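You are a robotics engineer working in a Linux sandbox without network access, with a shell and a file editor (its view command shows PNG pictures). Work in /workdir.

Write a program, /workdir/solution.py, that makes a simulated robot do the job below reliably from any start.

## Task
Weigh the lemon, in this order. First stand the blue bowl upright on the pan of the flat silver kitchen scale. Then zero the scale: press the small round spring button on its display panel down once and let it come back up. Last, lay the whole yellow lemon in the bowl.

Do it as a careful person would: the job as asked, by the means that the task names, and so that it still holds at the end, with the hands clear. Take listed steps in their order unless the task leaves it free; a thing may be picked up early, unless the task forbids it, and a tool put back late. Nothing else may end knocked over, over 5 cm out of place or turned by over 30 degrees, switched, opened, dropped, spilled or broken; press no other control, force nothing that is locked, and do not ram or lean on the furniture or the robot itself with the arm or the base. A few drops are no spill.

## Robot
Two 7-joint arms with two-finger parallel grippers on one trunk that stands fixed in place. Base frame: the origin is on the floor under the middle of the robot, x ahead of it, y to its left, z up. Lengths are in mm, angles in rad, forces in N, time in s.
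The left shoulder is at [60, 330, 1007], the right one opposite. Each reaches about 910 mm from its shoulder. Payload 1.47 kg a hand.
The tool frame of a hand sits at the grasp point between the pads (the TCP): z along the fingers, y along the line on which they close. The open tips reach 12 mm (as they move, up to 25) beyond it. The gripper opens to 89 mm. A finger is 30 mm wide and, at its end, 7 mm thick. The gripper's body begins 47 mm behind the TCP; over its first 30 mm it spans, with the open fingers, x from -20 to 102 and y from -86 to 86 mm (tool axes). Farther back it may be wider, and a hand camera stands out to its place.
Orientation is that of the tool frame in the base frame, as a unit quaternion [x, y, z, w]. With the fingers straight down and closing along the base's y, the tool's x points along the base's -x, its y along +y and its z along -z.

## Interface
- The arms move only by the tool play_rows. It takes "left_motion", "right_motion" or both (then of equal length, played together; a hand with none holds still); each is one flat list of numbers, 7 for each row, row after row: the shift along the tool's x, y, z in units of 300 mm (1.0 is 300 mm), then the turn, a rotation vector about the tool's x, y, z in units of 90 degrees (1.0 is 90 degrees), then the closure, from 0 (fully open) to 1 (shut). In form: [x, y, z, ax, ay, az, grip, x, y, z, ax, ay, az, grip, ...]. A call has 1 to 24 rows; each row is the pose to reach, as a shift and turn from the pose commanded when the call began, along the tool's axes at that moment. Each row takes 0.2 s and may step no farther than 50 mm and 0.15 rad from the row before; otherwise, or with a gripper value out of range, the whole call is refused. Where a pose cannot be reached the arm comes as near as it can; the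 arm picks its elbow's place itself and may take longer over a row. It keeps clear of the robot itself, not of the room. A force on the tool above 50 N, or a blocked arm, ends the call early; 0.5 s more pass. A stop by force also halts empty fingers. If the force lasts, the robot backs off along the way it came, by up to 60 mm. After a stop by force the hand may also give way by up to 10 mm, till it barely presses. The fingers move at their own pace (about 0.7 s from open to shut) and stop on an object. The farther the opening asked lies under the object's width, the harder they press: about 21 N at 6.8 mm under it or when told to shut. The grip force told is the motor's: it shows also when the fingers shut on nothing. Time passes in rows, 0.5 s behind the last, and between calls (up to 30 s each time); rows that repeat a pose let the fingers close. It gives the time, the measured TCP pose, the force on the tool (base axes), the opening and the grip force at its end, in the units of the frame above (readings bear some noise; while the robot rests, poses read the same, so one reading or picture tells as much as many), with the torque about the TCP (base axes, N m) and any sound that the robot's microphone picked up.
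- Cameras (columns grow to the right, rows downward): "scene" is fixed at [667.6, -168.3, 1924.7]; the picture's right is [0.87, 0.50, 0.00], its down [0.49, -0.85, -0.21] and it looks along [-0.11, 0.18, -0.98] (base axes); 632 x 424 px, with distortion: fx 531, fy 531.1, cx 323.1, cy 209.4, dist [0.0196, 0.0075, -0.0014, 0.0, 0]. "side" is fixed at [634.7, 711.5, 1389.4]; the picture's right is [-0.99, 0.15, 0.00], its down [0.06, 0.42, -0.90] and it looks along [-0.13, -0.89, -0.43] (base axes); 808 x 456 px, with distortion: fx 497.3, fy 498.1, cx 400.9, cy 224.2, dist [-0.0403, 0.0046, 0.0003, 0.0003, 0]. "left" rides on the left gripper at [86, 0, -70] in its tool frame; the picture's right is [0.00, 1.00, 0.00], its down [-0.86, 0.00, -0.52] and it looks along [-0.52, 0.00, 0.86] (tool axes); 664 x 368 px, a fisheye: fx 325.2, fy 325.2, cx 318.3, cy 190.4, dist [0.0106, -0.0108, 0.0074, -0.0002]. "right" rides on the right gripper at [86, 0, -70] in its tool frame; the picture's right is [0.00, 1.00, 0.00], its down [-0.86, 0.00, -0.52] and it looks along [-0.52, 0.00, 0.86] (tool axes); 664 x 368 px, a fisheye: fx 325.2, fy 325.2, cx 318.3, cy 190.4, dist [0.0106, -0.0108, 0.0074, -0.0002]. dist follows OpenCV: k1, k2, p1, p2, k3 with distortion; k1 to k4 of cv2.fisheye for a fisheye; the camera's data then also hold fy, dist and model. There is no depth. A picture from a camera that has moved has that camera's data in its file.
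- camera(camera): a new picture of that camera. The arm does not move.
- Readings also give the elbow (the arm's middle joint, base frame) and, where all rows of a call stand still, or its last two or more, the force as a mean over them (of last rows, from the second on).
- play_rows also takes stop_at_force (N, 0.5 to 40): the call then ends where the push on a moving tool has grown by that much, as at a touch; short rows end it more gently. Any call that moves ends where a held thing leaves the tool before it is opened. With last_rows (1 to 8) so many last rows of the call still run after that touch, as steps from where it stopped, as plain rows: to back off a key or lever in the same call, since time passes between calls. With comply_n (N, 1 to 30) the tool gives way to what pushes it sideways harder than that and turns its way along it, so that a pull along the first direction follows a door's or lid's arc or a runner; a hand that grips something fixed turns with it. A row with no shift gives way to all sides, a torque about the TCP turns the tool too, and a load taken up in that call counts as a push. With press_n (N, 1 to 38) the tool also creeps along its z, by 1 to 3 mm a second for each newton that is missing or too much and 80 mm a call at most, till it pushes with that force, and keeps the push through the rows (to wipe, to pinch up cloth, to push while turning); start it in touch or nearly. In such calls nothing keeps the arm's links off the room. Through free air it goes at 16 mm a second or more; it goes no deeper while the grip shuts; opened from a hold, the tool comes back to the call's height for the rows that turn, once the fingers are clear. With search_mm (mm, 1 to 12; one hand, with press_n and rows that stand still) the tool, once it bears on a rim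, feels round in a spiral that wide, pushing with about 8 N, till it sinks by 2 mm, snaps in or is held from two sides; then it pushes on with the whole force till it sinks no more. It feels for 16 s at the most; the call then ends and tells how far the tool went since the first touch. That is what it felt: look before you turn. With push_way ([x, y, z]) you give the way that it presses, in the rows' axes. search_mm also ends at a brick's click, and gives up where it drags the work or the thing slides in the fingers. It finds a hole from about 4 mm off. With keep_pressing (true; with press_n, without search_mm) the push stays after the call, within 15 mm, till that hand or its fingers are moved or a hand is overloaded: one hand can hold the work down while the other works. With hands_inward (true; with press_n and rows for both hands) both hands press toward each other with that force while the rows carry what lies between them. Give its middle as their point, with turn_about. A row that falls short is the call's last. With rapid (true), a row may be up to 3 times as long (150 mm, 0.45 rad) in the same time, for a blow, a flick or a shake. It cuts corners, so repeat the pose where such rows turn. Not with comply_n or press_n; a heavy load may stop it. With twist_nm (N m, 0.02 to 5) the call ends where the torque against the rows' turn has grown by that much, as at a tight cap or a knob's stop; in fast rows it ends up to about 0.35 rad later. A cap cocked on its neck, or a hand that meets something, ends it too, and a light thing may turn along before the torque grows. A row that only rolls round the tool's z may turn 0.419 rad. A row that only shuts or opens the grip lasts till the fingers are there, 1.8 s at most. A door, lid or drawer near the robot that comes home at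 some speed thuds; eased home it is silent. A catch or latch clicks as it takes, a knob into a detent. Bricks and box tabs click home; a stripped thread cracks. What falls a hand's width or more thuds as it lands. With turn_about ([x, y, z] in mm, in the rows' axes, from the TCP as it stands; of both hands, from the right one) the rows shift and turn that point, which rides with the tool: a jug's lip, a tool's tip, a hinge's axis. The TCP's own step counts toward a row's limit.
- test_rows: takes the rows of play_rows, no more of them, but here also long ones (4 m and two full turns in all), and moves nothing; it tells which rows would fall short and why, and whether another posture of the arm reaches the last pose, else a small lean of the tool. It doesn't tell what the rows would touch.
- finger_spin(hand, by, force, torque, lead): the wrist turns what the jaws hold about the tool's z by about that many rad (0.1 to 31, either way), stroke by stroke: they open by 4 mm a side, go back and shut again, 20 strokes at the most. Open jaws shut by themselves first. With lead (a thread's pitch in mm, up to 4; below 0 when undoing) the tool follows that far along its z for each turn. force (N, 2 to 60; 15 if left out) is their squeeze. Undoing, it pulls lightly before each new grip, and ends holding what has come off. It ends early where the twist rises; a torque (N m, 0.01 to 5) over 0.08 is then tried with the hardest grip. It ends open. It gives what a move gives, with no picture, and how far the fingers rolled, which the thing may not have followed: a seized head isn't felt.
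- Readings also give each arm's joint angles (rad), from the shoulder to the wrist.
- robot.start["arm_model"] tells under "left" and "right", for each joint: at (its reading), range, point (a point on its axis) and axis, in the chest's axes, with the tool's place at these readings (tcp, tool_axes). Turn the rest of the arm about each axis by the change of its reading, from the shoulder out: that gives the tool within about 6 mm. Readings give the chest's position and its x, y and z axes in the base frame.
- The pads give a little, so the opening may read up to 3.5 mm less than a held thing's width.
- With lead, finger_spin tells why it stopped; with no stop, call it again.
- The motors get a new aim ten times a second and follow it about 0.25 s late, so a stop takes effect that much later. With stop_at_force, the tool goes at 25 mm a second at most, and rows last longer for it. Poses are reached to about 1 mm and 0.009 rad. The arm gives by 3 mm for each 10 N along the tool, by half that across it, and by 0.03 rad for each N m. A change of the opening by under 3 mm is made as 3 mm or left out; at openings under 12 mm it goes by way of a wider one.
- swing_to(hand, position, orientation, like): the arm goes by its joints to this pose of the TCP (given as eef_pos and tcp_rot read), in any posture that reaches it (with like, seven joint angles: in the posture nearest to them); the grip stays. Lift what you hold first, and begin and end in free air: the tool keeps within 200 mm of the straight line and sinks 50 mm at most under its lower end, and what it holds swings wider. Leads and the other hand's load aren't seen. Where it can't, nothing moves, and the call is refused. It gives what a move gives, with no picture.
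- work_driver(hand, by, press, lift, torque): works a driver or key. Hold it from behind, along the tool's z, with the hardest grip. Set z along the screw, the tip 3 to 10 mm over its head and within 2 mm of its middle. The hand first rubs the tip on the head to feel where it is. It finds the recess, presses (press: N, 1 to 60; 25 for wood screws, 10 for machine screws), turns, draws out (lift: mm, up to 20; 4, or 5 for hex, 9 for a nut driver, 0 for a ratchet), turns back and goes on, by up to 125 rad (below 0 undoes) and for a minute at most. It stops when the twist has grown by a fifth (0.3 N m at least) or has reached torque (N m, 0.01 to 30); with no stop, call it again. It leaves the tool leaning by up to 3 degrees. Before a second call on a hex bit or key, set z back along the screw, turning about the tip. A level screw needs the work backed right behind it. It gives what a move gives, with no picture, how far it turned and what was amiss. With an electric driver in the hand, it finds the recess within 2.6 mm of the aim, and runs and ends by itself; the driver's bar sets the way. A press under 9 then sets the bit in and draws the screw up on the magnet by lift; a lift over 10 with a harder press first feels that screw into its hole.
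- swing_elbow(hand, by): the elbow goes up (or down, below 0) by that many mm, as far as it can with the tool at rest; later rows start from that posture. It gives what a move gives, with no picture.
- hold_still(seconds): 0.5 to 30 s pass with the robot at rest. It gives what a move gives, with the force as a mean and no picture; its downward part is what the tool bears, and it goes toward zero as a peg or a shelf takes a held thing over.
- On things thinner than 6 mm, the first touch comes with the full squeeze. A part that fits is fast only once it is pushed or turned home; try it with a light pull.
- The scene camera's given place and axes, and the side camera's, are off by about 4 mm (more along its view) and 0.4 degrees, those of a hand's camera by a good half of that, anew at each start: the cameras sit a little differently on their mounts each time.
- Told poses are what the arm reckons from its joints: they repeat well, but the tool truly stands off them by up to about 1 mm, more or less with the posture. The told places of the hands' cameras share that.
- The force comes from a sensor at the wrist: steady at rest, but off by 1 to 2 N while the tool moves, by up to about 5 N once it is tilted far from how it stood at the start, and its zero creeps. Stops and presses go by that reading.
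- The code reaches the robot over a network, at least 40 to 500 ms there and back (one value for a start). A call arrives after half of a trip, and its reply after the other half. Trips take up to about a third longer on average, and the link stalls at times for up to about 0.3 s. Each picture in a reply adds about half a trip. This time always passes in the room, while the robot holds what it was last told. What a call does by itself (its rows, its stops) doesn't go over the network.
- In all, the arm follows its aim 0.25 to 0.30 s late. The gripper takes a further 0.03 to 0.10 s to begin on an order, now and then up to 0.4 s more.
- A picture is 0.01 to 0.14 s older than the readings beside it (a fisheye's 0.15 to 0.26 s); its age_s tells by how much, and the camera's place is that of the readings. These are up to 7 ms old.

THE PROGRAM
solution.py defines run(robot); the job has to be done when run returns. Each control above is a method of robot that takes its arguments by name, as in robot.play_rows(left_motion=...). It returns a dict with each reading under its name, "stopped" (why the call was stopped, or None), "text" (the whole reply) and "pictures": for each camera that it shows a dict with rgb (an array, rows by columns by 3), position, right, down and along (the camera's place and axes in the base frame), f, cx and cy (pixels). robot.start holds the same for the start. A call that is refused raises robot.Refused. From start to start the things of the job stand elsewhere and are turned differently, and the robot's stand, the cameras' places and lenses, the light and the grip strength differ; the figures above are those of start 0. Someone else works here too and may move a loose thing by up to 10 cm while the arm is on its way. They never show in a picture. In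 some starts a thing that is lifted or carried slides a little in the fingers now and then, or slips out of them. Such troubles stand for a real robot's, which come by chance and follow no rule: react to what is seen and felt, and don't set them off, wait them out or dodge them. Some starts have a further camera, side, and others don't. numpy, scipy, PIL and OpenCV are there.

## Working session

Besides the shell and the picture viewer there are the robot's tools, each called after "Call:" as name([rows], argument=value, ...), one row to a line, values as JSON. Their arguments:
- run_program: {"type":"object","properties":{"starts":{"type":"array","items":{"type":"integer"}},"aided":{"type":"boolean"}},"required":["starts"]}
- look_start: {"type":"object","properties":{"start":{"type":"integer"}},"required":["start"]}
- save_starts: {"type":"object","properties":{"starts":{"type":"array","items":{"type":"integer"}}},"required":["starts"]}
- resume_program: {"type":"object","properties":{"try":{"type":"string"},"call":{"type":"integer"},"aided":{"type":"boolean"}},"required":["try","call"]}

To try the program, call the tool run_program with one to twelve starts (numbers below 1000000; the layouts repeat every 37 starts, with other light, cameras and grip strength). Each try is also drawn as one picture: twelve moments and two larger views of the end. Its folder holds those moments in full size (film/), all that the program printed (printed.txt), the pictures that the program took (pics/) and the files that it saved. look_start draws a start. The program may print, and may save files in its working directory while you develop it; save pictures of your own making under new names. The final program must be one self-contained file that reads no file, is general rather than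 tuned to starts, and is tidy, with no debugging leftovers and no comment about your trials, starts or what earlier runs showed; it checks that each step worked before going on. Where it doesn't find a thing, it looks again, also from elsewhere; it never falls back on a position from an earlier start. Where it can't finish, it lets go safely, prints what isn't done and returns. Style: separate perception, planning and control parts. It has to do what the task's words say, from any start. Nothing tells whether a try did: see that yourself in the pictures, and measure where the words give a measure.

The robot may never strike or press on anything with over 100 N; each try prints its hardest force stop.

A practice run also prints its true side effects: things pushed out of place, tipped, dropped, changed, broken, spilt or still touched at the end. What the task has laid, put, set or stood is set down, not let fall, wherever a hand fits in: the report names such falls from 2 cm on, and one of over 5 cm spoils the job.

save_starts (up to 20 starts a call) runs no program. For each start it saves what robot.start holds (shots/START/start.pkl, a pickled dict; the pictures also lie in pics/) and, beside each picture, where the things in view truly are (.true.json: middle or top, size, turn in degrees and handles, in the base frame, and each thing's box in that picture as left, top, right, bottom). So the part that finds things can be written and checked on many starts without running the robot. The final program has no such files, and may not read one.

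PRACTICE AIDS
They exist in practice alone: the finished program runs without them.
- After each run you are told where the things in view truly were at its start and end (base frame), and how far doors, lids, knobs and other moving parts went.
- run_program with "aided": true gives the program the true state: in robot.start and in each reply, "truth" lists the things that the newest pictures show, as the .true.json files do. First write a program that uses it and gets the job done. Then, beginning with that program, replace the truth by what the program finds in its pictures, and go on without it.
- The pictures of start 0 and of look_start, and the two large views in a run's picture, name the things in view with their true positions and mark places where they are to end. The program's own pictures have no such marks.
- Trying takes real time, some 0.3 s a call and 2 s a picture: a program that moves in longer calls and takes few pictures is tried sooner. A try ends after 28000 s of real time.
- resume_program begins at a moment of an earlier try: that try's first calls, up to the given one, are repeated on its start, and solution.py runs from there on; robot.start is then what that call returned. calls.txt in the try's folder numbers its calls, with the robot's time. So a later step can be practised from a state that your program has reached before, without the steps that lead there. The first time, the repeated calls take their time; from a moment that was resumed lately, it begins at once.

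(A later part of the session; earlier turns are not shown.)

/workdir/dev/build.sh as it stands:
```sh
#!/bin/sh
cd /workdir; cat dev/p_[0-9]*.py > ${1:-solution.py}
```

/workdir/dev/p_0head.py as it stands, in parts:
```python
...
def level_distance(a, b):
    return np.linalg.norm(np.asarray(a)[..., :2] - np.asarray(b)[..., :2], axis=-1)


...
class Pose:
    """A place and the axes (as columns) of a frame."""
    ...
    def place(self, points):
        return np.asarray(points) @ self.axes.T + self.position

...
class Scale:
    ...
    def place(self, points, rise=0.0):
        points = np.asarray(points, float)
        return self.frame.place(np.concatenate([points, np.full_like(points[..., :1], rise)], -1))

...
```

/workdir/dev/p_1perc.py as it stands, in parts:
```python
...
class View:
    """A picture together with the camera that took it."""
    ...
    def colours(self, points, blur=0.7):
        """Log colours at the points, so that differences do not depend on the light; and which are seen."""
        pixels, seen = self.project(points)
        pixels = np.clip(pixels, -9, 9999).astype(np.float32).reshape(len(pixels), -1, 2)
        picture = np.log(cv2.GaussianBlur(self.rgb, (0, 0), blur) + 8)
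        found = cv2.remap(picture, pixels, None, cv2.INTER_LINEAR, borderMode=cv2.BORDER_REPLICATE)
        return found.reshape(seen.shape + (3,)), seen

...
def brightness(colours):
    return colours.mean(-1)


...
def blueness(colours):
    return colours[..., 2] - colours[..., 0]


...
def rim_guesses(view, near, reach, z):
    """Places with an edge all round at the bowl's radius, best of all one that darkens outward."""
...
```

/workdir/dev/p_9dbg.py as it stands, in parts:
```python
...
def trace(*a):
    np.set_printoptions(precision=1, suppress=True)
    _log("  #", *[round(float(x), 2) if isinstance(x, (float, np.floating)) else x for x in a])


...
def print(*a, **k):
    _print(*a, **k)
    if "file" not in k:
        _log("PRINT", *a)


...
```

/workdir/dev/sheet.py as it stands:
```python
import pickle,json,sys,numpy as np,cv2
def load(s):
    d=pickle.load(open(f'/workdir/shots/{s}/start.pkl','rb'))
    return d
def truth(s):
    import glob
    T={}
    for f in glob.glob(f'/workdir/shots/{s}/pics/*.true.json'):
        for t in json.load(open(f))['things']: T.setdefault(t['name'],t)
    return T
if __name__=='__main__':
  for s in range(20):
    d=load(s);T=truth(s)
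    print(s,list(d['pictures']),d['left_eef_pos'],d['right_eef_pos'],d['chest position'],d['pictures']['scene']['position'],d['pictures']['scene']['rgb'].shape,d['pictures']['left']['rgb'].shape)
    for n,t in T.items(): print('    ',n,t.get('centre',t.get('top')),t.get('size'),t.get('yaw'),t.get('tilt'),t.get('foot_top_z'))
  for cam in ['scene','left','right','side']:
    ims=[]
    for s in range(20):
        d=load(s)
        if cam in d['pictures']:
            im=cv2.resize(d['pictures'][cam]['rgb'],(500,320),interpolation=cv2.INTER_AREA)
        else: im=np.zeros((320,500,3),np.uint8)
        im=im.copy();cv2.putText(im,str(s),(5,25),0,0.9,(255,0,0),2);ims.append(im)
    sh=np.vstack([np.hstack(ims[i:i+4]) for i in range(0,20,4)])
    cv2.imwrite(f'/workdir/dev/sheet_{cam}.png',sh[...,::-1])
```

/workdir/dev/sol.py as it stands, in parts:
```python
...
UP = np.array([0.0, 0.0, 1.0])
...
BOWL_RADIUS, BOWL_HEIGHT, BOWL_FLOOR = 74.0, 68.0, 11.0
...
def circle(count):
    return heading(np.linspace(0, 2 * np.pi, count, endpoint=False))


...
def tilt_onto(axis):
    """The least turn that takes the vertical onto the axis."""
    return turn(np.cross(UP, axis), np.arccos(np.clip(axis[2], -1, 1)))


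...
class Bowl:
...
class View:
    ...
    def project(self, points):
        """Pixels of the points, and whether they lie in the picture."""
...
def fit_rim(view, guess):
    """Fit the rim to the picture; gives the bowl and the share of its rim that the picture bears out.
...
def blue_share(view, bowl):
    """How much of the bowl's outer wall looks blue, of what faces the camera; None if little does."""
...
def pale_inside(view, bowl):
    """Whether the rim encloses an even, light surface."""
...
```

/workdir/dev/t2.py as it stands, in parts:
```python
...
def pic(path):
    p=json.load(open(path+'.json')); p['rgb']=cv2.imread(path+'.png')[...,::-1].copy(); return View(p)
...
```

```bash
cd /workdir && grep -v "^  c" runs/004_start2/trace.txt | cut -c1-150 | head -150
```

```text
  . 1 2.2 swing l [269.8, 429.1, 1254.9] F[0.1, 0.2, 0.3] o88.8
  . 2 4.7 swing r [270.5, -428.9, 1254.9] F[-0.1, 0.4, 0.1] o88.8
  . 5 10.8 swing r [749.6, -344.0, 1150.1] F[0.3, 0.5, -0.2] o88.8
  . 6 12.1 play_ r [748.4, -343.4, 1108.7] F[0.0, 0.1, 0.3] o88.8
  . 9 15.6 play_ r [748.5, -344.0, 1150.1] F[-0.1, 0.0, -0.1] o88.8
  . 10 17.7 swing r [659.2, -316.0, 1150.2] F[-0.2, -0.2, 0.1] o88.8
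  . 11 19.1 play_ r [699.7, -315.1, 1093.7] F[-0.3, 0.2, -0.1] o88.8
  . 12 20.6 play_ r [699.8, -314.9, 1093.2] F[0.0, 0.0, 0.1] o44.4
  # look bowl [ 4.2 -2.5 -1.6]
  . 15 23.6 play_ r [715.1, -323.2, 1039.1] F[0.1, 0.4, 0.3] o44.4
  # look bowl [ 0.3 -0.1  0.3]
  . 18 28.4 play_ r [727.1, -328.9, 986.1] F[0.2, 0.1, 0.2] o44.4
  # plan right 0.13 [636. -44. 915.]
  . 19 30.4 play_ r [728.1, -328.4, 989.7] F[-0.4, 0.2, 3.0] o6.5
  . 20 32.1 play_ r [726.6, -328.0, 1010.0] F[-0.1, -0.2, -3.4] o6.0
  # held [10.4 -4.2 -2.1] 5.5 0.87
  . 23 35.3 play_ r [644.5, -264.7, 1020.7] F[-0.1, 0.2, 0.0] o0.0 stopped in row 6 (right hand): the held thing left the tool; the commanded pose is 
  # held [  3.  -10.3  -7. ] 1.01 0.43
PRINT The bowl slipped out of the fingers; looking for it.
  . 26 38.6 play_ r [624.9, -258.4, 1098.2] F[0.2, 0.1, 0.0] o0.0
  . 27 40.0 play_ r [625.0, -258.7, 1149.9] F[0.2, 0.3, 0.0] o0.0
  . 28 42.4 swing r [271.2, -429.1, 1254.9] F[0.2, -0.2, 0.1] o0.0
  . 31 47.7 swing r [713.2, -328.3, 1151.1] F[0.0, 0.2, 0.1] o0.0
  . 32 49.8 play_ r [714.8, -326.5, 1108.2] F[0.0, 0.1, -0.1] o0.0
  . 33 51.6 play_ r [714.8, -326.5, 1108.2] F[-0.2, 0.2, -0.1] o88.8
  . 36 55.2 play_ r [714.9, -326.7, 1149.9] F[0.1, 0.1, 0.0] o88.8
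  . 37 57.3 swing r [664.9, -298.1, 1149.8] F[-0.2, 0.4, -0.1] o88.8
  . 38 58.7 play_ r [663.9, -298.3, 1093.9] F[-0.1, 0.3, 0.2] o88.8
  . 39 60.2 play_ r [663.9, -298.4, 1094.0] F[0.2, 0.3, -0.1] o43.6
  # look bowl [ 3.1 -1.2  0.7]
  . 42 63.2 play_ r [679.9, -304.3, 1041.7] F[0.6, -0.3, 0.5] o43.6
  # look bowl [-9.3 87.  -0. ]
  . 45 66.2 play_ r [667.4, -299.1, 1094.0] F[0.2, -0.3, -0.5] o43.6
  . 46 67.6 play_ r [667.7, -299.7, 1150.6] F[-0.1, 0.1, -0.3] o43.6
  . 47 69.7 swing r [703.6, -250.1, 1150.3] F[-0.4, -0.3, 0.3] o43.6
  . 48 71.0 play_ r [704.0, -250.6, 1108.9] F[-0.4, -0.2, 0.3] o43.6
  . 49 72.6 play_ r [704.0, -250.6, 1108.6] F[-0.4, 0.0, 0.1] o88.3
  . 52 76.1 play_ r [703.8, -250.4, 1149.4] F[0.0, 0.2, -0.2] o88.3
  . 53 78.0 swing r [655.5, -214.5, 1149.6] F[0.3, -0.1, -0.3] o88.3
  . 54 79.4 play_ r [654.8, -214.8, 1096.0] F[-0.2, 0.1, 0.3] o88.3
  . 55 81.0 play_ r [654.8, -214.8, 1096.0] F[0.0, 0.1, 0.3] o44.4
  # look bowl [ 6.9 -2.9 -3.5]
  . 58 84.1 play_ r [673.0, -222.4, 1038.4] F[-0.3, -0.1, 0.2] o44.4
  # look bowl [-2.  -0.3  2.4]
  . 61 88.7 play_ r [682.0, -225.8, 985.9] F[0.0, -0.2, 0.1] o44.4
  # plan right -0.32 [636. -44. 915.]
  . 62 90.3 play_ r [682.3, -225.6, 985.5] F[-0.4, -0.2, 0.1] o12.0
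  . 63 91.9 play_ r [682.6, -225.7, 1010.9] F[0.3, -0.1, -4.1] o4.8
  # held [ 8.3  0.5 -2.1] 4.67 0.38
  . 66 95.0 play_ r [596.9, -134.6, 1010.2] F[0.2, 0.2, -0.1] o0.0 stopped in row 7 (right hand): the held thing left the tool; the commanded pose is 
  # held [-1.9  5.4  9.6] 4.05 0.21
PRINT The bowl slipped out of the fingers; looking for it.
  . 69 98.4 play_ r [574.2, -131.5, 1087.4] F[0.0, 0.0, 0.0] o0.0
  . 70 99.8 play_ r [573.5, -130.7, 1150.1] F[-0.2, -0.3, -0.1] o0.0
  . 71 101.3 swing r [269.2, -429.2, 1255.6] F[-0.3, 0.1, 0.3] o0.0
  . 74 107.2 swing l [714.4, 163.6, 1150.3] F[-0.6, -0.1, 0.1] o88.8
  . 75 108.3 play_ l [713.8, 164.9, 1128.1] F[-0.6, -0.1, 0.2] o88.8
  . 78 111.0 swing l [629.0, -152.0, 1149.3] F[-0.3, -0.3, 0.0] o88.8
  . 79 112.3 play_ l [646.5, -162.1, 1104.2] F[-0.2, -0.2, 0.5] o88.8
  . 82 115.8 play_ l [630.7, -149.2, 1150.3] F[-0.1, -0.5, 0.2] o88.8
  . 83 118.0 swing l [558.3, -78.5, 1150.5] F[-0.3, 0.0, 0.3] o88.8
  . 84 119.6 play_ l [620.0, -128.7, 1081.9] F[-0.4, 0.0, 0.3] o88.8
  . 85 121.2 play_ l [620.1, -128.6, 1080.9] F[-0.4, -0.1, -0.1] o44.4
  # look bowl [ 3.4 -0.8 -3.4]
  . 88 124.3 play_ l [642.8, -138.5, 1027.9] F[-0.4, 0.0, 0.2] o44.4
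  # look bowl [-0.6  1.3  1.5]
  . 91 128.9 play_ l [660.4, -146.5, 977.7] F[-0.3, -0.1, 0.1] o44.4
  # plan left 0.92 [793.8 158.9 933. ]
  . 92 131.3 play_ l [660.4, -146.8, 977.2] F[-0.3, -0.2, 0.1] o12.4
  . 93 132.8 play_ l [659.7, -146.5, 1002.9] F[-0.5, 0.0, -3.4] o12.4
  # held [9.5 0.5 5.7] 3.63 0.58
  . 97 139.2 play_ l [660.0, -146.9, 981.9] F[-0.5, -0.1, -3.3] o12.4
  . 98 141.7 play_ l [659.6, -146.6, 974.5] F[0.0, -0.4, -1.3] o12.4 stopped in row 10 (left hand): the force on the tool changed by as much as was as
  . 99 142.6 play_ l [659.4, -146.5, 974.3] F[-0.8, 0.3, 1.3] o12.4
  # borne True
  . 101 146.1 play_ l [659.1, -146.1, 974.1] F[-0.4, -0.2, 0.2] o43.9
  . 102 148.4 play_ l [634.0, -133.6, 1047.4] F[-0.4, -0.4, -0.2] o43.9
  . 103 150.2 play_ l [571.5, -84.1, 1149.7] F[-0.3, -0.2, -0.2] o43.9
  . 104 152.3 swing l [270.0, 429.1, 1255.6] F[-0.3, 0.0, 0.1] o43.9
  . 107 156.7 swing l [714.2, 162.7, 1149.9] F[-0.7, -0.1, -0.2] o43.9
  . 108 157.9 play_ l [714.8, 165.0, 1128.6] F[-0.8, -0.4, 0.1] o43.9
  . 109 159.9 play_ l [714.8, 164.9, 1128.9] F[-0.9, -0.3, 0.1] o88.8
  . 112 162.4 swing l [637.2, -155.3, 1150.6] F[-0.6, -0.7, -0.5] o88.8
  . 113 163.9 play_ l [651.6, -168.1, 1103.8] F[-0.5, -0.2, 0.0] o88.8
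  . 116 167.1 play_ l [636.1, -154.9, 1149.9] F[-0.3, -0.1, -0.1] o88.8
  . 117 169.0 swing l [618.6, -106.4, 1150.6] F[-0.7, -0.1, -0.2] o88.8
  . 118 170.6 play_ l [634.4, -118.9, 1071.3] F[-0.9, -0.2, -0.1] o88.8
  . 119 172.1 play_ l [634.4, -118.7, 1071.3] F[-0.9, -0.1, 0.0] o43.6
  # look bowl [ 1.5 -1.1 -1.3]
  . 122 175.6 play_ l [661.5, -131.4, 1023.3] F[-0.8, -0.1, -0.4] o43.6
  # look bowl [ 1.6 -0.1 -0.7]
  . 125 180.3 play_ l [689.9, -142.6, 976.1] F[-0.7, -0.4, -0.1] o43.6
  # plan left 1.29 [793.6 158.6 933. ]
  . 126 182.7 play_ l [690.0, -142.3, 975.8] F[-1.0, -0.5, -0.2] o13.2
  . 127 185.0 play_ l [690.5, -142.2, 1000.3] F[-0.9, -0.1, -3.4] o13.2
  # held [9.1 1.5 8. ] 7.38 0.61
  . 130 190.8 play_ l [752.1, 219.5, 1015.3] F[-1.6, 0.0, -3.4] o10.0
  # held [-3.9  3.4  3.8] 2.36 0.49
  . 133 193.3 play_ l [751.6, 225.5, 1007.5] F[-1.1, -0.3, -3.6] o10.0
  # held [ 3.6 -1.2 -7. ] 8.1 0.62
  . 137 197.8 play_ l [751.7, 225.8, 999.0] F[-1.3, 0.1, -2.5] o10.0 stopped in row 8 (left hand): the force on the tool changed by as much as was ask
  . 138 198.7 play_ l [750.9, 225.7, 998.8] F[-0.7, 0.5, -1.4] o10.0
  # borne True
  . 140 201.3 play_ l [751.0, 225.6, 998.1] F[-1.0, -0.2, -0.2] o43.6
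  . 141 203.5 play_ l [706.0, 227.8, 1064.4] F[-1.0, -0.2, -0.3] o43.6
  . 142 205.3 play_ l [706.6, 227.3, 1149.8] F[-1.2, -0.1, -0.4] o43.6
  . 143 207.1 swing l [717.5, 157.6, 1150.1] F[-1.1, -0.1, -0.3] o43.6
  . 144 208.3 play_ l [717.2, 158.4, 1128.3] F[-0.8, -0.4, -0.1] o43.6
  . 145 210.2 play_ l [717.3, 158.5, 1128.4] F[-1.0, -0.3, -0.2] o88.8
  . 148 214.4 swing l [606.2, 133.8, 1150.1] F[-0.5, -0.1, -0.2] o88.8
  . 149 216.2 play_ l [683.0, 107.0, 1034.8] F[-0.5, -0.1, 0.0] o88.8
  . 150 217.9 play_ l [682.2, 107.7, 1034.4] F[-0.6, 0.0, -0.1] o0.0
  # button [689.9 104.1 935.5] [685.6 101.5 935.5]
  . 153 221.3 play_ l [686.8, 100.7, 966.5] F[-0.5, 0.0, -0.1] o0.0
  . 155 223.5 play_ l [686.8, 100.5, 965.2] F[-0.4, 0.0, 0.1] o0.0
  . 156 224.7 play_ l [687.1, 100.7, 964.2] F[-0.4, 0.0, 0.0] o0.0
  . 157 225.9 play_ l [686.8, 100.5, 961.9] F[-0.4, 0.0, 0.1] o0.0
  . 158 227.1 play_ l [687.0, 100.6, 961.1] F[-0.4, -0.2, 0.1] o0.0
  . 159 229.0 play_ l [687.0, 100.3, 959.8] F[-0.3, -0.1, 1.8] o0.0
  . 160 230.2 play_ l [686.9, 100.5, 958.5] F[-0.5, -0.1, 2.7] o0.0 heard: click
  . 161 231.4 play_ l [686.8, 100.6, 957.8] F[-0.8, 0.1, 3.9] o0.0
  . 162 232.5 play_ l [686.9, 100.7, 957.7] F[-1.4, 0.6, 4.9] o0.0
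  . 163 234.9 play_ l [687.5, 99.8, 974.3] F[-0.4, 0.0, -0.3] o0.0
  . 164 236.7 play_ l [677.3, 104.9, 1034.1] F[-0.1, 0.2, -0.2] o0.0
  . 165 238.6 play_ l [602.1, 132.6, 1150.2] F[-0.2, 0.0, -0.6] o0.0
  . 166 241.1 swing l [713.7, 155.9, 1149.9] F[-1.0, -0.4, -0.5] o0.0
  . 167 242.3 play_ l [713.5, 157.0, 1129.2] F[-0.9, -0.2, -0.1] o0.0
  . 168 244.1 play_ l [713.5, 157.2, 1129.0] F[-0.7, -0.3, -0.2] o88.8
  # pressed True False
  . 171 246.4 play_ l [717.1, 157.5, 1129.2] F[-0.8, -0.3, -0.2] o88.8
  . 174 251.6 swing l [269.8, 429.3, 1255.6] F[-0.2, -0.1, -0.2] o88.8
  . 175 253.6 swing r [746.2, -128.6, 1150.7] F[-0.6, 0.1, -0.2] o0.0
  . 176 255.2 play_ r [748.4, -129.6, 1049.5] F[-0.4, 0.1, 0.4] o0.0
  . 177 256.9 play_ r [748.2, -129.6, 1050.3] F[-0.6, 0.0, 0.0] o88.8
  . 180 260.4 play_ r [747.7, -129.5, 1149.3] F[-0.2, -0.2, -0.1] o88.8
  . 181 262.5 swing r [269.9, -429.3, 1255.6] F[-0.2, 0.0, 0.0] o88.8
  . 182 265.6 swing l [692.4, -80.2, 1151.1] F[-0.6, -0.7, -0.2] o88.8
  . 183 268.1 play_ l [708.4, -92.9, 1025.9] F[-0.9, -0.6, -0.3] o88.8
  . 184 269.3 play_ l [708.4, -92.9, 1026.1] F[-1.0, -0.5, -0.2] o88.8
  # look lemon [ 0.6 -1.5  0. ]
  . 187 272.0 play_ l [744.5, -108.1, 987.6] F[-0.8, -0.3, -0.4] o88.8
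  # look lemon [ 0.4 -0.4  0. ]
  . 190 277.3 play_ l [780.3, -123.5, 947.0] F[-1.0, -0.5, -0.3] o88.8
  # plan left 5.81 [798.8 154.5 941.1]
  . 191 278.9 play_ l [779.9, -123.3, 947.8] F[-1.3, -0.2, -0.1] o55.6
  . 192 280.4 play_ l [779.9, -122.8, 972.1] F[-1.2, -0.5, -1.5] o55.6
  . 193 284.1 play_ l [795.7, 154.7, 1056.5] F[-1.0, -0.2, -1.5] o55.6
  . 194 286.0 play_ l [796.3, 153.7, 994.7] F[-0.9, -0.2, -1.4] o55.6
  . 196 290.1 play_ l [796.6, 153.9, 979.3] F[-0.8, -0.4, 0.2] o55.6 stopped in row 12 (left hand): the force on the tool changed by as much as was as
  . 197 291.0 play_ l [796.1, 153.7, 979.2] F[-1.0, 0.0, 1.3] o55.6
```

View /workdir/runs/004_start2/film.png

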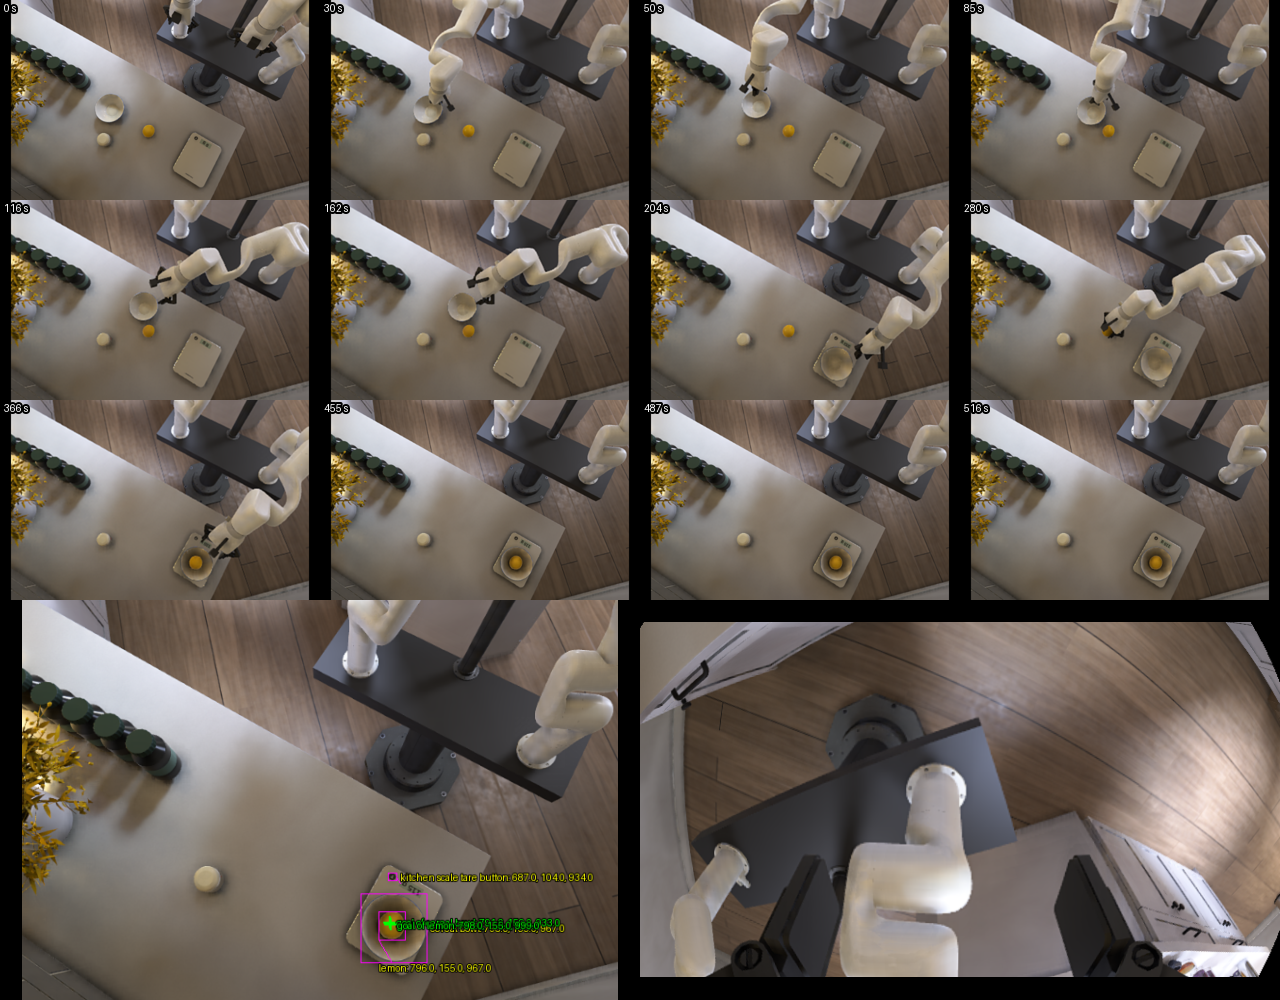

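```bash
cd /workdir && for s in 2 3 5; do ls runs/004_start$s/pics/*.png | xargs -n1 basename | tr '\n' ' '; echo; done; cat > dev/m2.py <<'E'
import sys,cv2,numpy as np,os
fs=sys.argv[3:]; cols=int(sys.argv[1]); W=int(sys.argv[2])
ims=[]
for f in fs:
    im=cv2.resize(cv2.imread(f),(W,int(W*0.56)),interpolation=cv2.INTER_AREA); cv2.putText(im,f.split('/')[1][-7:]+' '+os.path.basename(f)[:-4],(5,18),0,0.5,(0,255,0),1); ims.append(im)
while len(ims)%cols: ims.append(ims[0]*0)
cv2.imwrite('/workdir/dev/z.png',np.vstack([np.hstack(ims[i:i+cols]) for i in range(0,len(ims),cols)]))
E
python3 dev/m2.py 2 664 $(for s in 2 3 5; do ls runs/004_start$s/pics/*t.png | tail -2; done)
```

```text
000_left.png 000_right.png 000_scene.png 000_side.png 005_scene.png 010_right.png 017_right.png 021_right.png 027_right.png 031_right.png 037_scene.png 043_right.png 051_right.png 054_right.png 063_right.png 070_right.png 074_right.png 080_right.png 084_right.png 090_scene.png 095_left.png 099_left.png 107_left.png 110_left.png 116_left.png 129_scene.png 134_left.png 139_left.png 146_left.png 149_left.png 155_left.png 158_left.png 162_left.png 175_left.png 181_left.png 201_left.png 204_left.png 211_right.png 219_left.png 222_left.png 239_left.png 242_left.png 245_left.png 250_scene.png 254_left.png 259_right.png 265_left.png 270_right.png 276_left.png 281_right.png 285_right.png 291_left.png 294_left.png 297_left.png 301_scene.png 305_left.png 308_left.png 312_scene.png 316_left.png 321_right.png 326_left.png 332_right.png 337_left.png 342_right.png 347_right.png 352_left.png 355_left.png 358_left.png 362_scene.png 366_left.png 369_left.png 373_scene.png 377_left.png 380_left.png 384_scene.png 388_left.png 391_left.png 395_scene.png 399_left.png 402_left.png 406_scene.png 
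000_left.png 000_right.png 000_scene.png 000_side.png 005_scene.png 010_right.png 015_right.png 022_right.png 026_right.png 032_right.png 036_right.png 039_right.png 055_left.png 061_left.png 084_left.png 088_left.png 093_left.png 100_left.png 103_left.png 124_left.png 127_left.png 131_left.png 134_scene.png 138_left.png 145_right.png 151_left.png 155_left.png 158_left.png 161_scene.png 165_left.png 171_right.png 176_left.png 180_left.png 183_left.png 186_scene.png 190_left.png 196_right.png 201_left.png 204_left.png 208_left.png 211_scene.png 215_left.png 221_right.png 226_left.png 229_left.png 232_left.png 236_scene.png 240_left.png 243_left.png 246_left.png 250_scene.png 254_left.png 257_left.png 260_left.png 263_scene.png 267_left.png 272_right.png 278_left.png 281_left.png 284_left.png 287_scene.png 291_left.png 294_left.png 297_left.png 300_scene.png 304_left.png 307_left.png 310_left.png 313_scene.png 317_left.png 322_right.png 327_left.png 331_left.png 334_left.png 337_scene.png 341_left.png 346_right.png 
000_left.png 000_right.png 000_scene.png 000_side.png 005_scene.png 010_left.png 015_left.png 022_left.png 026_left.png 034_left.png 042_left.png 045_left.png 052_left.png 056_left.png 059_left.png 074_left.png 080_left.png 102_left.png 106_left.png 111_left.png 115_left.png 119_left.png 137_left.png 140_left.png 143_left.png 147_scene.png 151_left.png 155_left.png 158_left.png 161_scene.png 165_left.png 168_left.png 172_scene.png 176_left.png 179_left.png 183_scene.png 187_left.png 190_left.png 194_scene.png 198_left.png 201_left.png 205_scene.png 209_left.png 212_left.png 216_scene.png 220_left.png 223_left.png 226_left.png 230_scene.png 234_left.png 237_left.png 240_scene.png 244_left.png 247_left.png 250_scene.png 254_left.png 257_left.png 260_scene.png 
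```

View /workdir/dev/z.png

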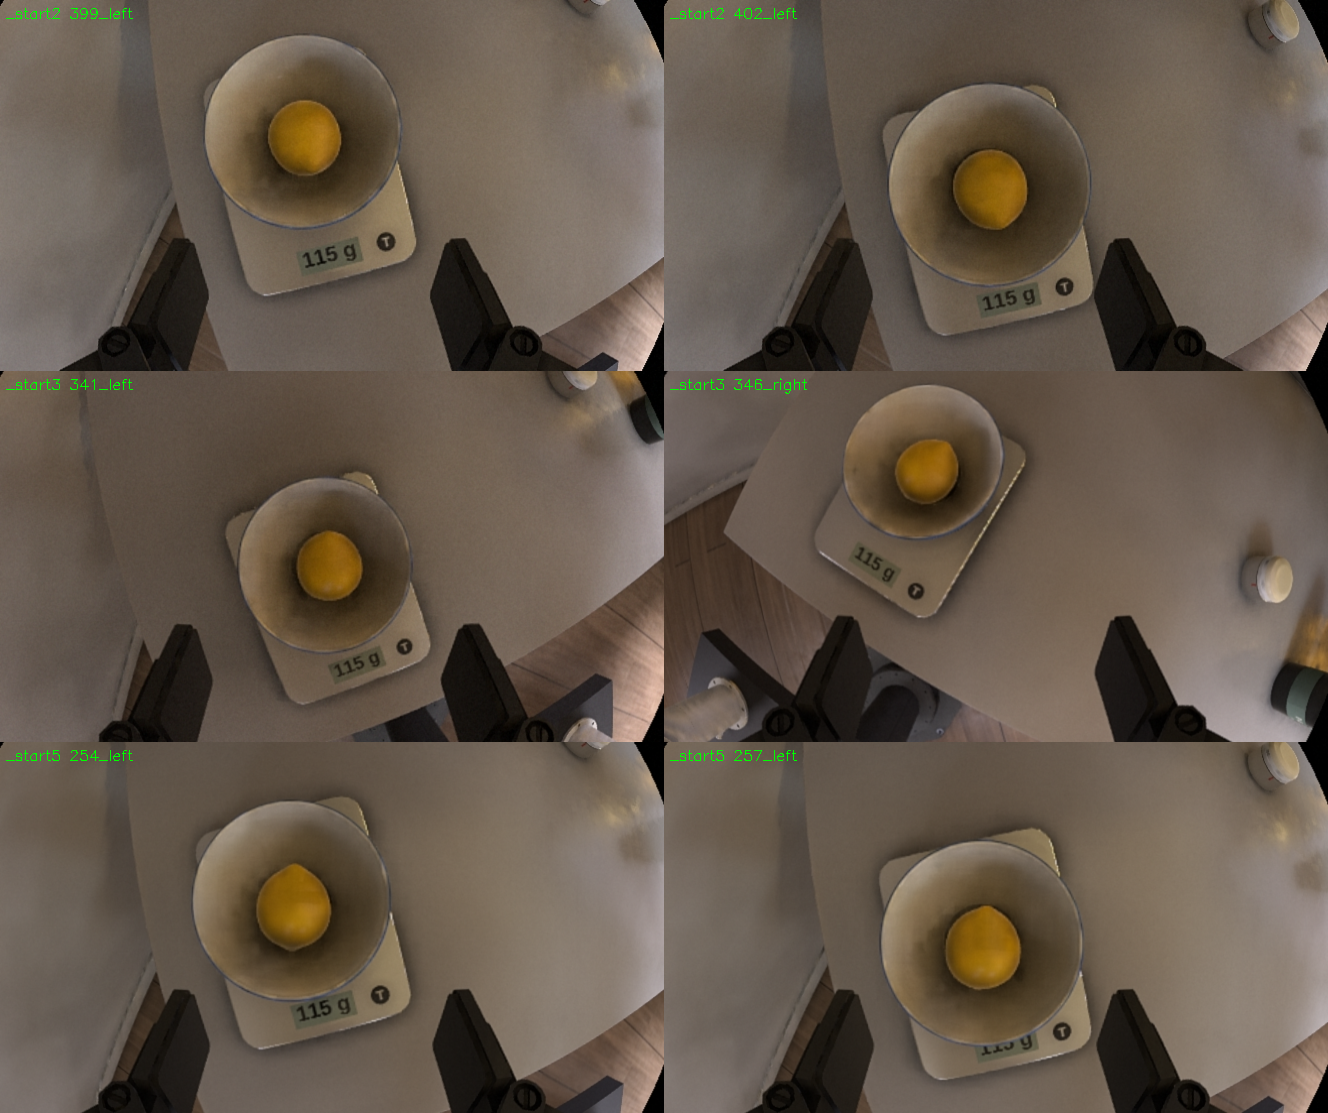

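```bash
cd /workdir && sh dev/build.sh dev/sol.py && cat > dev/t5.py <<'E'
from t2 import *
for s,n,tr in [(2,'399_left',(798,155,1001)),(3,'341_left',(671,96,1001)),(5,'257_left',(731,174,1001))]:
    v=pic(f'runs/004_start{s}/pics/{n}'); b,sup=fit_rim(v,Bowl(np.array(tr,float),UP)); print(s,b.rim-tr,np.degrees(b.tilt),sup,pale_inside(v,b),blue_share(v,b))
ims=[]
for s,n,tr in [(2,'010_right',(786,-351,983)),(2,'017_right',(786,-351,983)),(2,'021_right',(786,-351,983)),(2,'027_right',(790,-351,1003)),(2,'155_left',(745,-170,1010)),(2,'162_left',(798,155,1010))]:
    v=pic(f'runs/004_start{s}/pics/{n}'); b,sup=fit_rim(v,Bowl(np.array(tr,float),UP)); print(s,n,b.rim-tr,np.degrees(b.tilt),sup,pale_inside(v,b),blue_share(v,b))
    im=v.rgb.astype(np.uint8).copy(); ring=circle(90)@tilt_onto(b.axis).T
    for p in v.project(b.rim+ring*BOWL_RADIUS)[0]: cv2.circle(im,tuple(np.rint(p).astype(int).tolist()),0,(0,255,0),-1)
    ims.append(im)
cv2.imwrite('dev/z.png',np.vstack([np.hstack(ims[i:i+2]) for i in range(0,len(ims),2)])[...,::-1])
E
python3 dev/t5.py
```

```text
2 [ 3.7  0.1 -2.8] 2.3630078643754744 0.9666666666666667 False None
3 [-3.6 -3.7  1.9] 5.380282178435674 0.8888888888888888 False None
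5 [-0.8  1.9 -0.7] 6.941330027989 0.9333333333333333 False None
2 010_right [ 4.9  1.  -0.7] 6.927095494916413 0.9333333333333333 True None
2 017_right [ 1.9  0.8 -1.9] 0.933874447057335 0.8888888888888888 True None
2 021_right [ 1.9  0.7 -1.5] 0.7531931977104136 0.8888888888888888 True None
2 027_right [ 6.8 -3.2 -4.7] 5.430400074128132 0.8666666666666667 True 1.0
2 155_left [0. 0. 0.] 0.0 0.0 True None
2 162_left [-0.5  9.7  0.4] 8.689013176240763 0.7111111111111111 True None
```

View /workdir/dev/z.png

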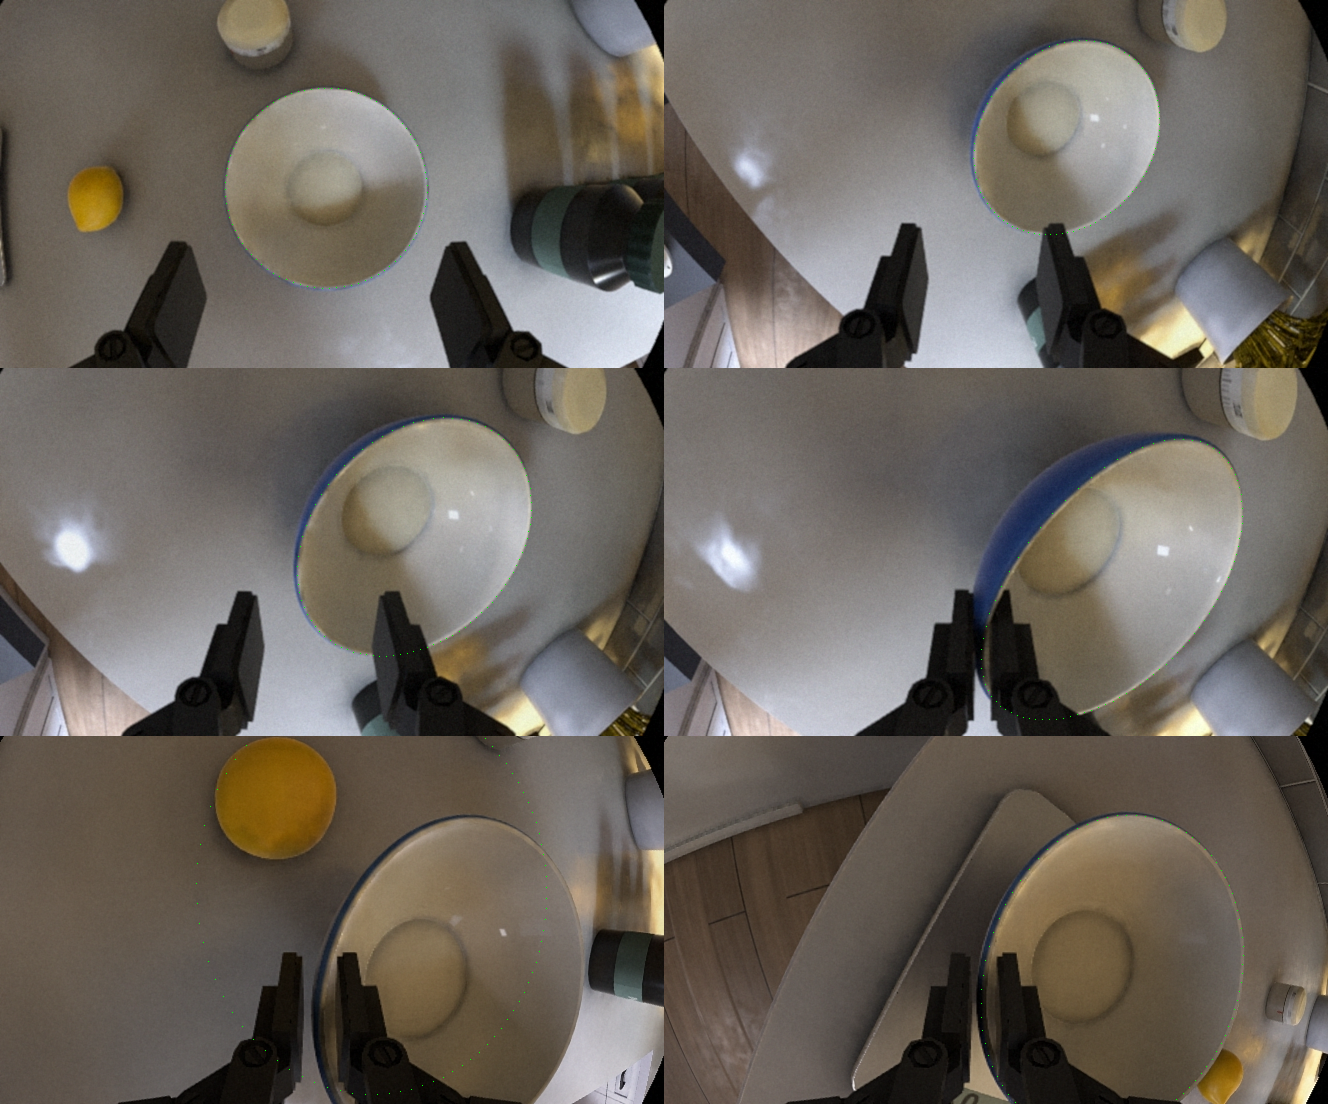

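```bash
cd /workdir
cat > dev/t6.py <<'E'
# stats of inside brightness for true bowls and false candidates
from t2 import *
def stats(v,b):
    disc=np.vstack([circle(24)*r for r in (52,60,67)])
    c,seen=v.colours(Pose(b.rim,tilt_onto(b.axis)).place(disc)[:,None],1.5); c=c[seen]
    if len(c)<10: return None
    u=np.log(np.median(v.rgb)+8); br=brightness(c)-u
    return np.round([np.percentile(br,25),np.median(br),np.percentile(blueness(c),75),np.percentile(br,75)-np.percentile(br,25)],2).tolist()
for s in range(20):
    v=View(load(s)['pictures']['scene']); tr=truth(s)
    t=[x for x in tr if 'bowl' in x['name']][0] if isinstance(tr,list) else tr['cereal bowl']
    p=np.array(t['middle'] if isinstance(t,dict) else t)
    fits=[fit_rim(v,Bowl(g,UP)) for z in (983,1001) for g in rim_guesses(v,np.array([600,50,915.]),650,z)]
    good=[(round(su,2),stats(v,b)) for b,su in fits if level_distance(b.rim,p)<25]
    bad=[(round(su,2),stats(v,b)) for b,su in fits if level_distance(b.rim,p)>=25 and su>0.45]
    print(s,good[:1],'BAD',bad)
for s,tr in [(1,(671,154,1001)),(2,(798,155,1001)),(3,(671,96,1001)),(4,(610,55,1001)),(5,(731,174,1001)),(6,(646,86,1001))]:
    for f in sorted(glob.glob(f'runs/004_start{s}/pics/*.png'))[-3:]:
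        v=pic(f[:-4]); b,su=fit_rim(v,Bowl(np.array(tr,float),UP)); print(s,os.path.basename(f),round(su,2),stats(v,b))
E
cat dev/sheet.py | head -30; python3 dev/t6.py
```

```text
import pickle,json,sys,numpy as np,cv2
def load(s):
    d=pickle.load(open(f'/workdir/shots/{s}/start.pkl','rb'))
    return d
def truth(s):
    import glob
    T={}
    for f in glob.glob(f'/workdir/shots/{s}/pics/*.true.json'):
        for t in json.load(open(f))['things']: T.setdefault(t['name'],t)
    return T
if __name__=='__main__':
  for s in range(20):
    d=load(s);T=truth(s)
    print(s,list(d['pictures']),d['left_eef_pos'],d['right_eef_pos'],d['chest position'],d['pictures']['scene']['position'],d['pictures']['scene']['rgb'].shape,d['pictures']['left']['rgb'].shape)
    for n,t in T.items(): print('    ',n,t.get('centre',t.get('top')),t.get('size'),t.get('yaw'),t.get('tilt'),t.get('foot_top_z'))
  for cam in ['scene','left','right','side']:
    ims=[]
    for s in range(20):
        d=load(s)
        if cam in d['pictures']:
            im=cv2.resize(d['pictures'][cam]['rgb'],(500,320),interpolation=cv2.INTER_AREA)
        else: im=np.zeros((320,500,3),np.uint8)
        im=im.copy();cv2.putText(im,str(s),(5,25),0,0.9,(255,0,0),2);ims.append(im)
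    sh=np.vstack([np.hstack(ims[i:i+4]) for i in range(0,20,4)])
    cv2.imwrite(f'/workdir/dev/sheet_{cam}.png',sh[...,::-1])Traceback (most recent call last):
  File "/workdir/dev/t6.py", line 12, in <module>
    p=np.array(t['middle'] if isinstance(t,dict) else t)
               ~^^^^^^^^^^
KeyError: 'middle'
```

```bash
cd /workdir && sed -i "s/t\['middle'\]/t['centre']/" dev/t6.py && python3 dev/t6.py; python3 -c "
import sys; sys.path.insert(0,'dev')
from sheet import *
print(truth(3))"
```

```text
0 [(np.float64(1.0), [-0.05999999865889549, 0.009999999776482582, -0.3400000035762787, 0.20000000298023224])] BAD [(np.float64(0.53), [-0.8399999737739563, -0.5600000023841858, -0.05000000074505806, 0.4699999988079071])]
1 [(np.float64(0.62), [0.1899999976158142, 0.33000001311302185, -0.15000000596046448, 0.2800000011920929])] BAD []
2 [(np.float64(0.9), [0.1899999976158142, 0.4000000059604645, -0.12999999523162842, 0.4399999976158142])] BAD [(np.float64(0.54), [-0.8700000047683716, -0.5600000023841858, -0.019999999552965164, 0.47999998927116394]), (np.float64(0.62), [-0.8600000143051147, -0.550000011920929, -0.009999999776482582, 0.49000000953674316])]
3 [(np.float64(0.8), [0.07000000029802322, 0.23999999463558197, -0.15000000596046448, 0.36000001430511475])] BAD [(np.float64(0.57), [-0.7400000095367432, -0.5299999713897705, 0.019999999552965164, 0.3499999940395355]), (np.float64(0.54), [-0.7200000286102295, -0.5799999833106995, 0.029999999329447746, 0.33000001311302185])]
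4 [(np.float64(0.97), [0.029999999329447746, 0.18000000715255737, -0.1899999976158142, 0.2800000011920929])] BAD [(np.float64(0.52), [-0.7799999713897705, -0.5899999737739563, 0.07000000029802322, 0.3700000047683716])]
5 [(np.float64(0.74), [0.12999999523162842, 0.30000001192092896, -0.25999999046325684, 0.30000001192092896])] BAD [(np.float64(0.61), [-0.6600000262260437, -0.5600000023841858, -0.07000000029802322, 0.2800000011920929]), (np.float64(0.51), [0.10999999940395355, 0.3499999940395355, -0.3199999928474426, 0.30000001192092896]), (np.float64(0.52), [0.10999999940395355, 0.3499999940395355, -0.3199999928474426, 0.30000001192092896])]
6 [(np.float64(0.96), [0.029999999329447746, 0.18000000715255737, -0.38999998569488525, 0.27000001072883606])] BAD [(np.float64(0.63), [-0.9399999976158142, -0.5899999737739563, -0.11999999731779099, 0.5799999833106995]), (np.float64(0.51), [-0.949999988079071, -0.5799999833106995, -0.10999999940395355, 0.5699999928474426])]
7 [(np.float64(0.8), [-0.05000000074505806, 0.05000000074505806, -0.3799999952316284, 0.2199999988079071])] BAD [(np.float64(0.47), [-0.9200000166893005, -0.550000011920929, -0.07000000029802322, 0.5099999904632568]), (np.float64(0.52), [0.03999999910593033, 0.18000000715255737, -0.30000001192092896, 0.3199999928474426]), (np.float64(0.48), [-0.8899999856948853, -0.550000011920929, -0.07000000029802322, 0.49000000953674316]), (np.float64(0.47), [0.03999999910593033, 0.18000000715255737, -0.30000001192092896, 0.3199999928474426])]
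8 [(np.float64(0.7), [0.20999999344348907, 0.3499999940395355, -0.1599999964237213, 0.33000001311302185])] BAD []
9 [(np.float64(1.0), [-0.029999999329447746, 0.07000000029802322, -0.33000001311302185, 0.28999999165534973])] BAD [(np.float64(0.58), [-0.7699999809265137, -0.6399999856948853, -0.05999999865889549, 0.2800000011920929]), (np.float64(0.58), [0.1599999964237213, 0.27000001072883606, -0.25, 0.23999999463558197]), (np.float64(0.54), [-0.7200000286102295, -0.6399999856948853, -0.07000000029802322, 0.23000000417232513]), (np.float64(0.56), [0.17000000178813934, 0.27000001072883606, -0.25, 0.23999999463558197])]
10 [(np.float64(1.0), [-0.09000000357627869, 0.0, -0.4300000071525574, 0.25999999046325684])] BAD [(np.float64(0.66), [-0.8700000047683716, -0.5899999737739563, -0.05999999865889549, 0.5]), (np.float64(0.51), [-0.8600000143051147, -0.6000000238418579, -0.05999999865889549, 0.49000000953674316])]
11 [(np.float64(0.88), [-0.05000000074505806, 0.07000000029802322, -0.3799999952316284, 0.23000000417232513])] BAD [(np.float64(0.59), [-0.9100000262260437, -0.6100000143051147, -0.12999999523162842, 0.4699999988079071]), (np.float64(0.46), [-0.9200000166893005, -0.6000000238418579, -0.12999999523162842, 0.47999998927116394])]
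12 [(np.float64(0.73), [0.17000000178813934, 0.3199999928474426, -0.1599999964237213, 0.36000001430511475])] BAD []
13 [(np.float64(0.91), [-0.029999999329447746, 0.05000000074505806, -0.36000001430511475, 0.20000000298023224])] BAD [(np.float64(0.53), [-0.7900000214576721, -0.699999988079071, -0.03999999910593033, 0.3100000023841858])]
14 [(np.float64(0.83), [-0.05999999865889549, 0.029999999329447746, -0.3199999928474426, 0.25])] BAD []
15 [(np.float64(0.69), [0.10999999940395355, 0.20999999344348907, -0.1599999964237213, 0.2800000011920929])] BAD [(np.float64(0.57), [-0.8700000047683716, -0.550000011920929, 0.029999999329447746, 0.41999998688697815]), (np.float64(0.51), [-0.8600000143051147, -0.550000011920929, 0.029999999329447746, 0.41999998688697815]), (np.float64(0.47), [-0.23999999463558197, -0.019999999552965164, 0.029999999329447746, 0.3199999928474426])]
16 [(np.float64(0.9), [0.2199999988079071, 0.3499999940395355, -0.27000001072883606, 0.23999999463558197])] BAD [(np.float64(0.52), [-0.9200000166893005, -0.49000000953674316, -0.09000000357627869, 0.5600000023841858])]
17 [(np.float64(0.98), [-0.029999999329447746, 0.07000000029802322, -0.3499999940395355, 0.27000001072883606])] BAD [(np.float64(0.49), [-0.8799999952316284, -0.6600000262260437, -0.05999999865889549, 0.5600000023841858])]
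18 [(np.float64(0.88), [0.10999999940395355, 0.23999999463558197, -0.28999999165534973, 0.3499999940395355])] BAD []
19 [(np.float64(1.0), [0.15000000596046448, 0.3100000023841858, -0.3499999940395355, 0.25999999046325684])] BAD []
1 134_left.png 0.0 [-0.15000000596046448, -0.10999999940395355, -0.20999999344348907, 0.12999999523162842]
1 137_left.png 0.0 None
1 157_left.png 0.99 [-0.27000001072883606, -0.11999999731779099, -0.2800000011920929, 0.3799999952316284]
2 399_left.png 0.97 [-0.3100000023841858, -0.09000000357627869, -0.30000001192092896, 0.44999998807907104]
2 402_left.png 0.93 [-0.3400000035762787, -0.12999999523162842, -0.3100000023841858, 0.4300000071525574]
2 406_scene.png 0.71 [-0.27000001072883606, -0.10999999940395355, -0.41999998688697815, 0.33000001311302185]
3 337_scene.png 0.36 [-0.36000001430511475, -0.029999999329447746, -0.30000001192092896, 0.47999998927116394]
3 341_left.png 0.89 [-0.28999999165534973, -0.15000000596046448, -0.4000000059604645, 0.36000001430511475]
3 346_right.png 1.0 [-0.3400000035762787, -0.019999999552965164, -0.3700000047683716, 0.550000011920929]
4 097_left.png 0.99 [0.03999999910593033, 0.15000000596046448, -0.23000000417232513, 0.27000001072883606]
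4 100_left.png 0.52 [0.029999999329447746, 0.09000000357627869, -0.36000001430511475, 0.12999999523162842]
4 121_left.png 0.96 [-0.1899999976158142, -0.0, -0.23999999463558197, 0.3199999928474426]
5 254_left.png 0.92 [-0.3100000023841858, -0.11999999731779099, -0.3199999928474426, 0.41999998688697815]
5 257_left.png 0.93 [-0.28999999165534973, -0.11999999731779099, -0.3499999940395355, 0.3700000047683716]
5 260_scene.png 0.8 [-0.25, -0.029999999329447746, -0.4000000059604645, 0.38999998569488525]
6 097_left.png 0.57 [0.09000000357627869, 0.12999999523162842, -0.4399999976158142, 0.07999999821186066]
6 100_left.png 0.0 [0.10000000149011612, 0.12999999523162842, -0.27000001072883606, 0.10999999940395355]
6 119_left.png 0.94 [-0.23000000417232513, -0.07999999821186066, -0.3799999952316284, 0.33000001311302185]
{'cereal bowl': {'name': 'cereal bowl', 'centre': [686.0, -222.0, 949.0], 'size': [150.0, 148.0, 68.0], 'yaw': 151.0, 'tilt': 0, 'foot_top_z': [915.0, 983.0], 'box': [461, 300, 581, 391]}, 'kitchen scale pan': {'name': 'kitchen scale pan', 'top': [661.0, 101.0, 933.0], 'size': [146.0, 140.0], 'yaw': -90.0}, 'kitchen scale tare button': {'name': 'kitchen scale tare button', 'centre': [557.0, 46.0, 934.0], 'handles': [[557.0, 46.0, 936.0]], 'moves': 'slides', 'axis': [0.0, 0.0, -1.0], 'now': -0.0, 'shut_open': [0.0, 2.0], 'box': [445, 259, 455, 265]}, 'lemon': {'name': 'lemon', 'centre': [548.0, -55.0, 941.0], 'size': [60.0, 78.0, 60.0], 'yaw': -124.0, 'tilt': 51, 'foot_top_z': [884.0, 999.0], 'box': [417, 266, 455, 303]}}
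```

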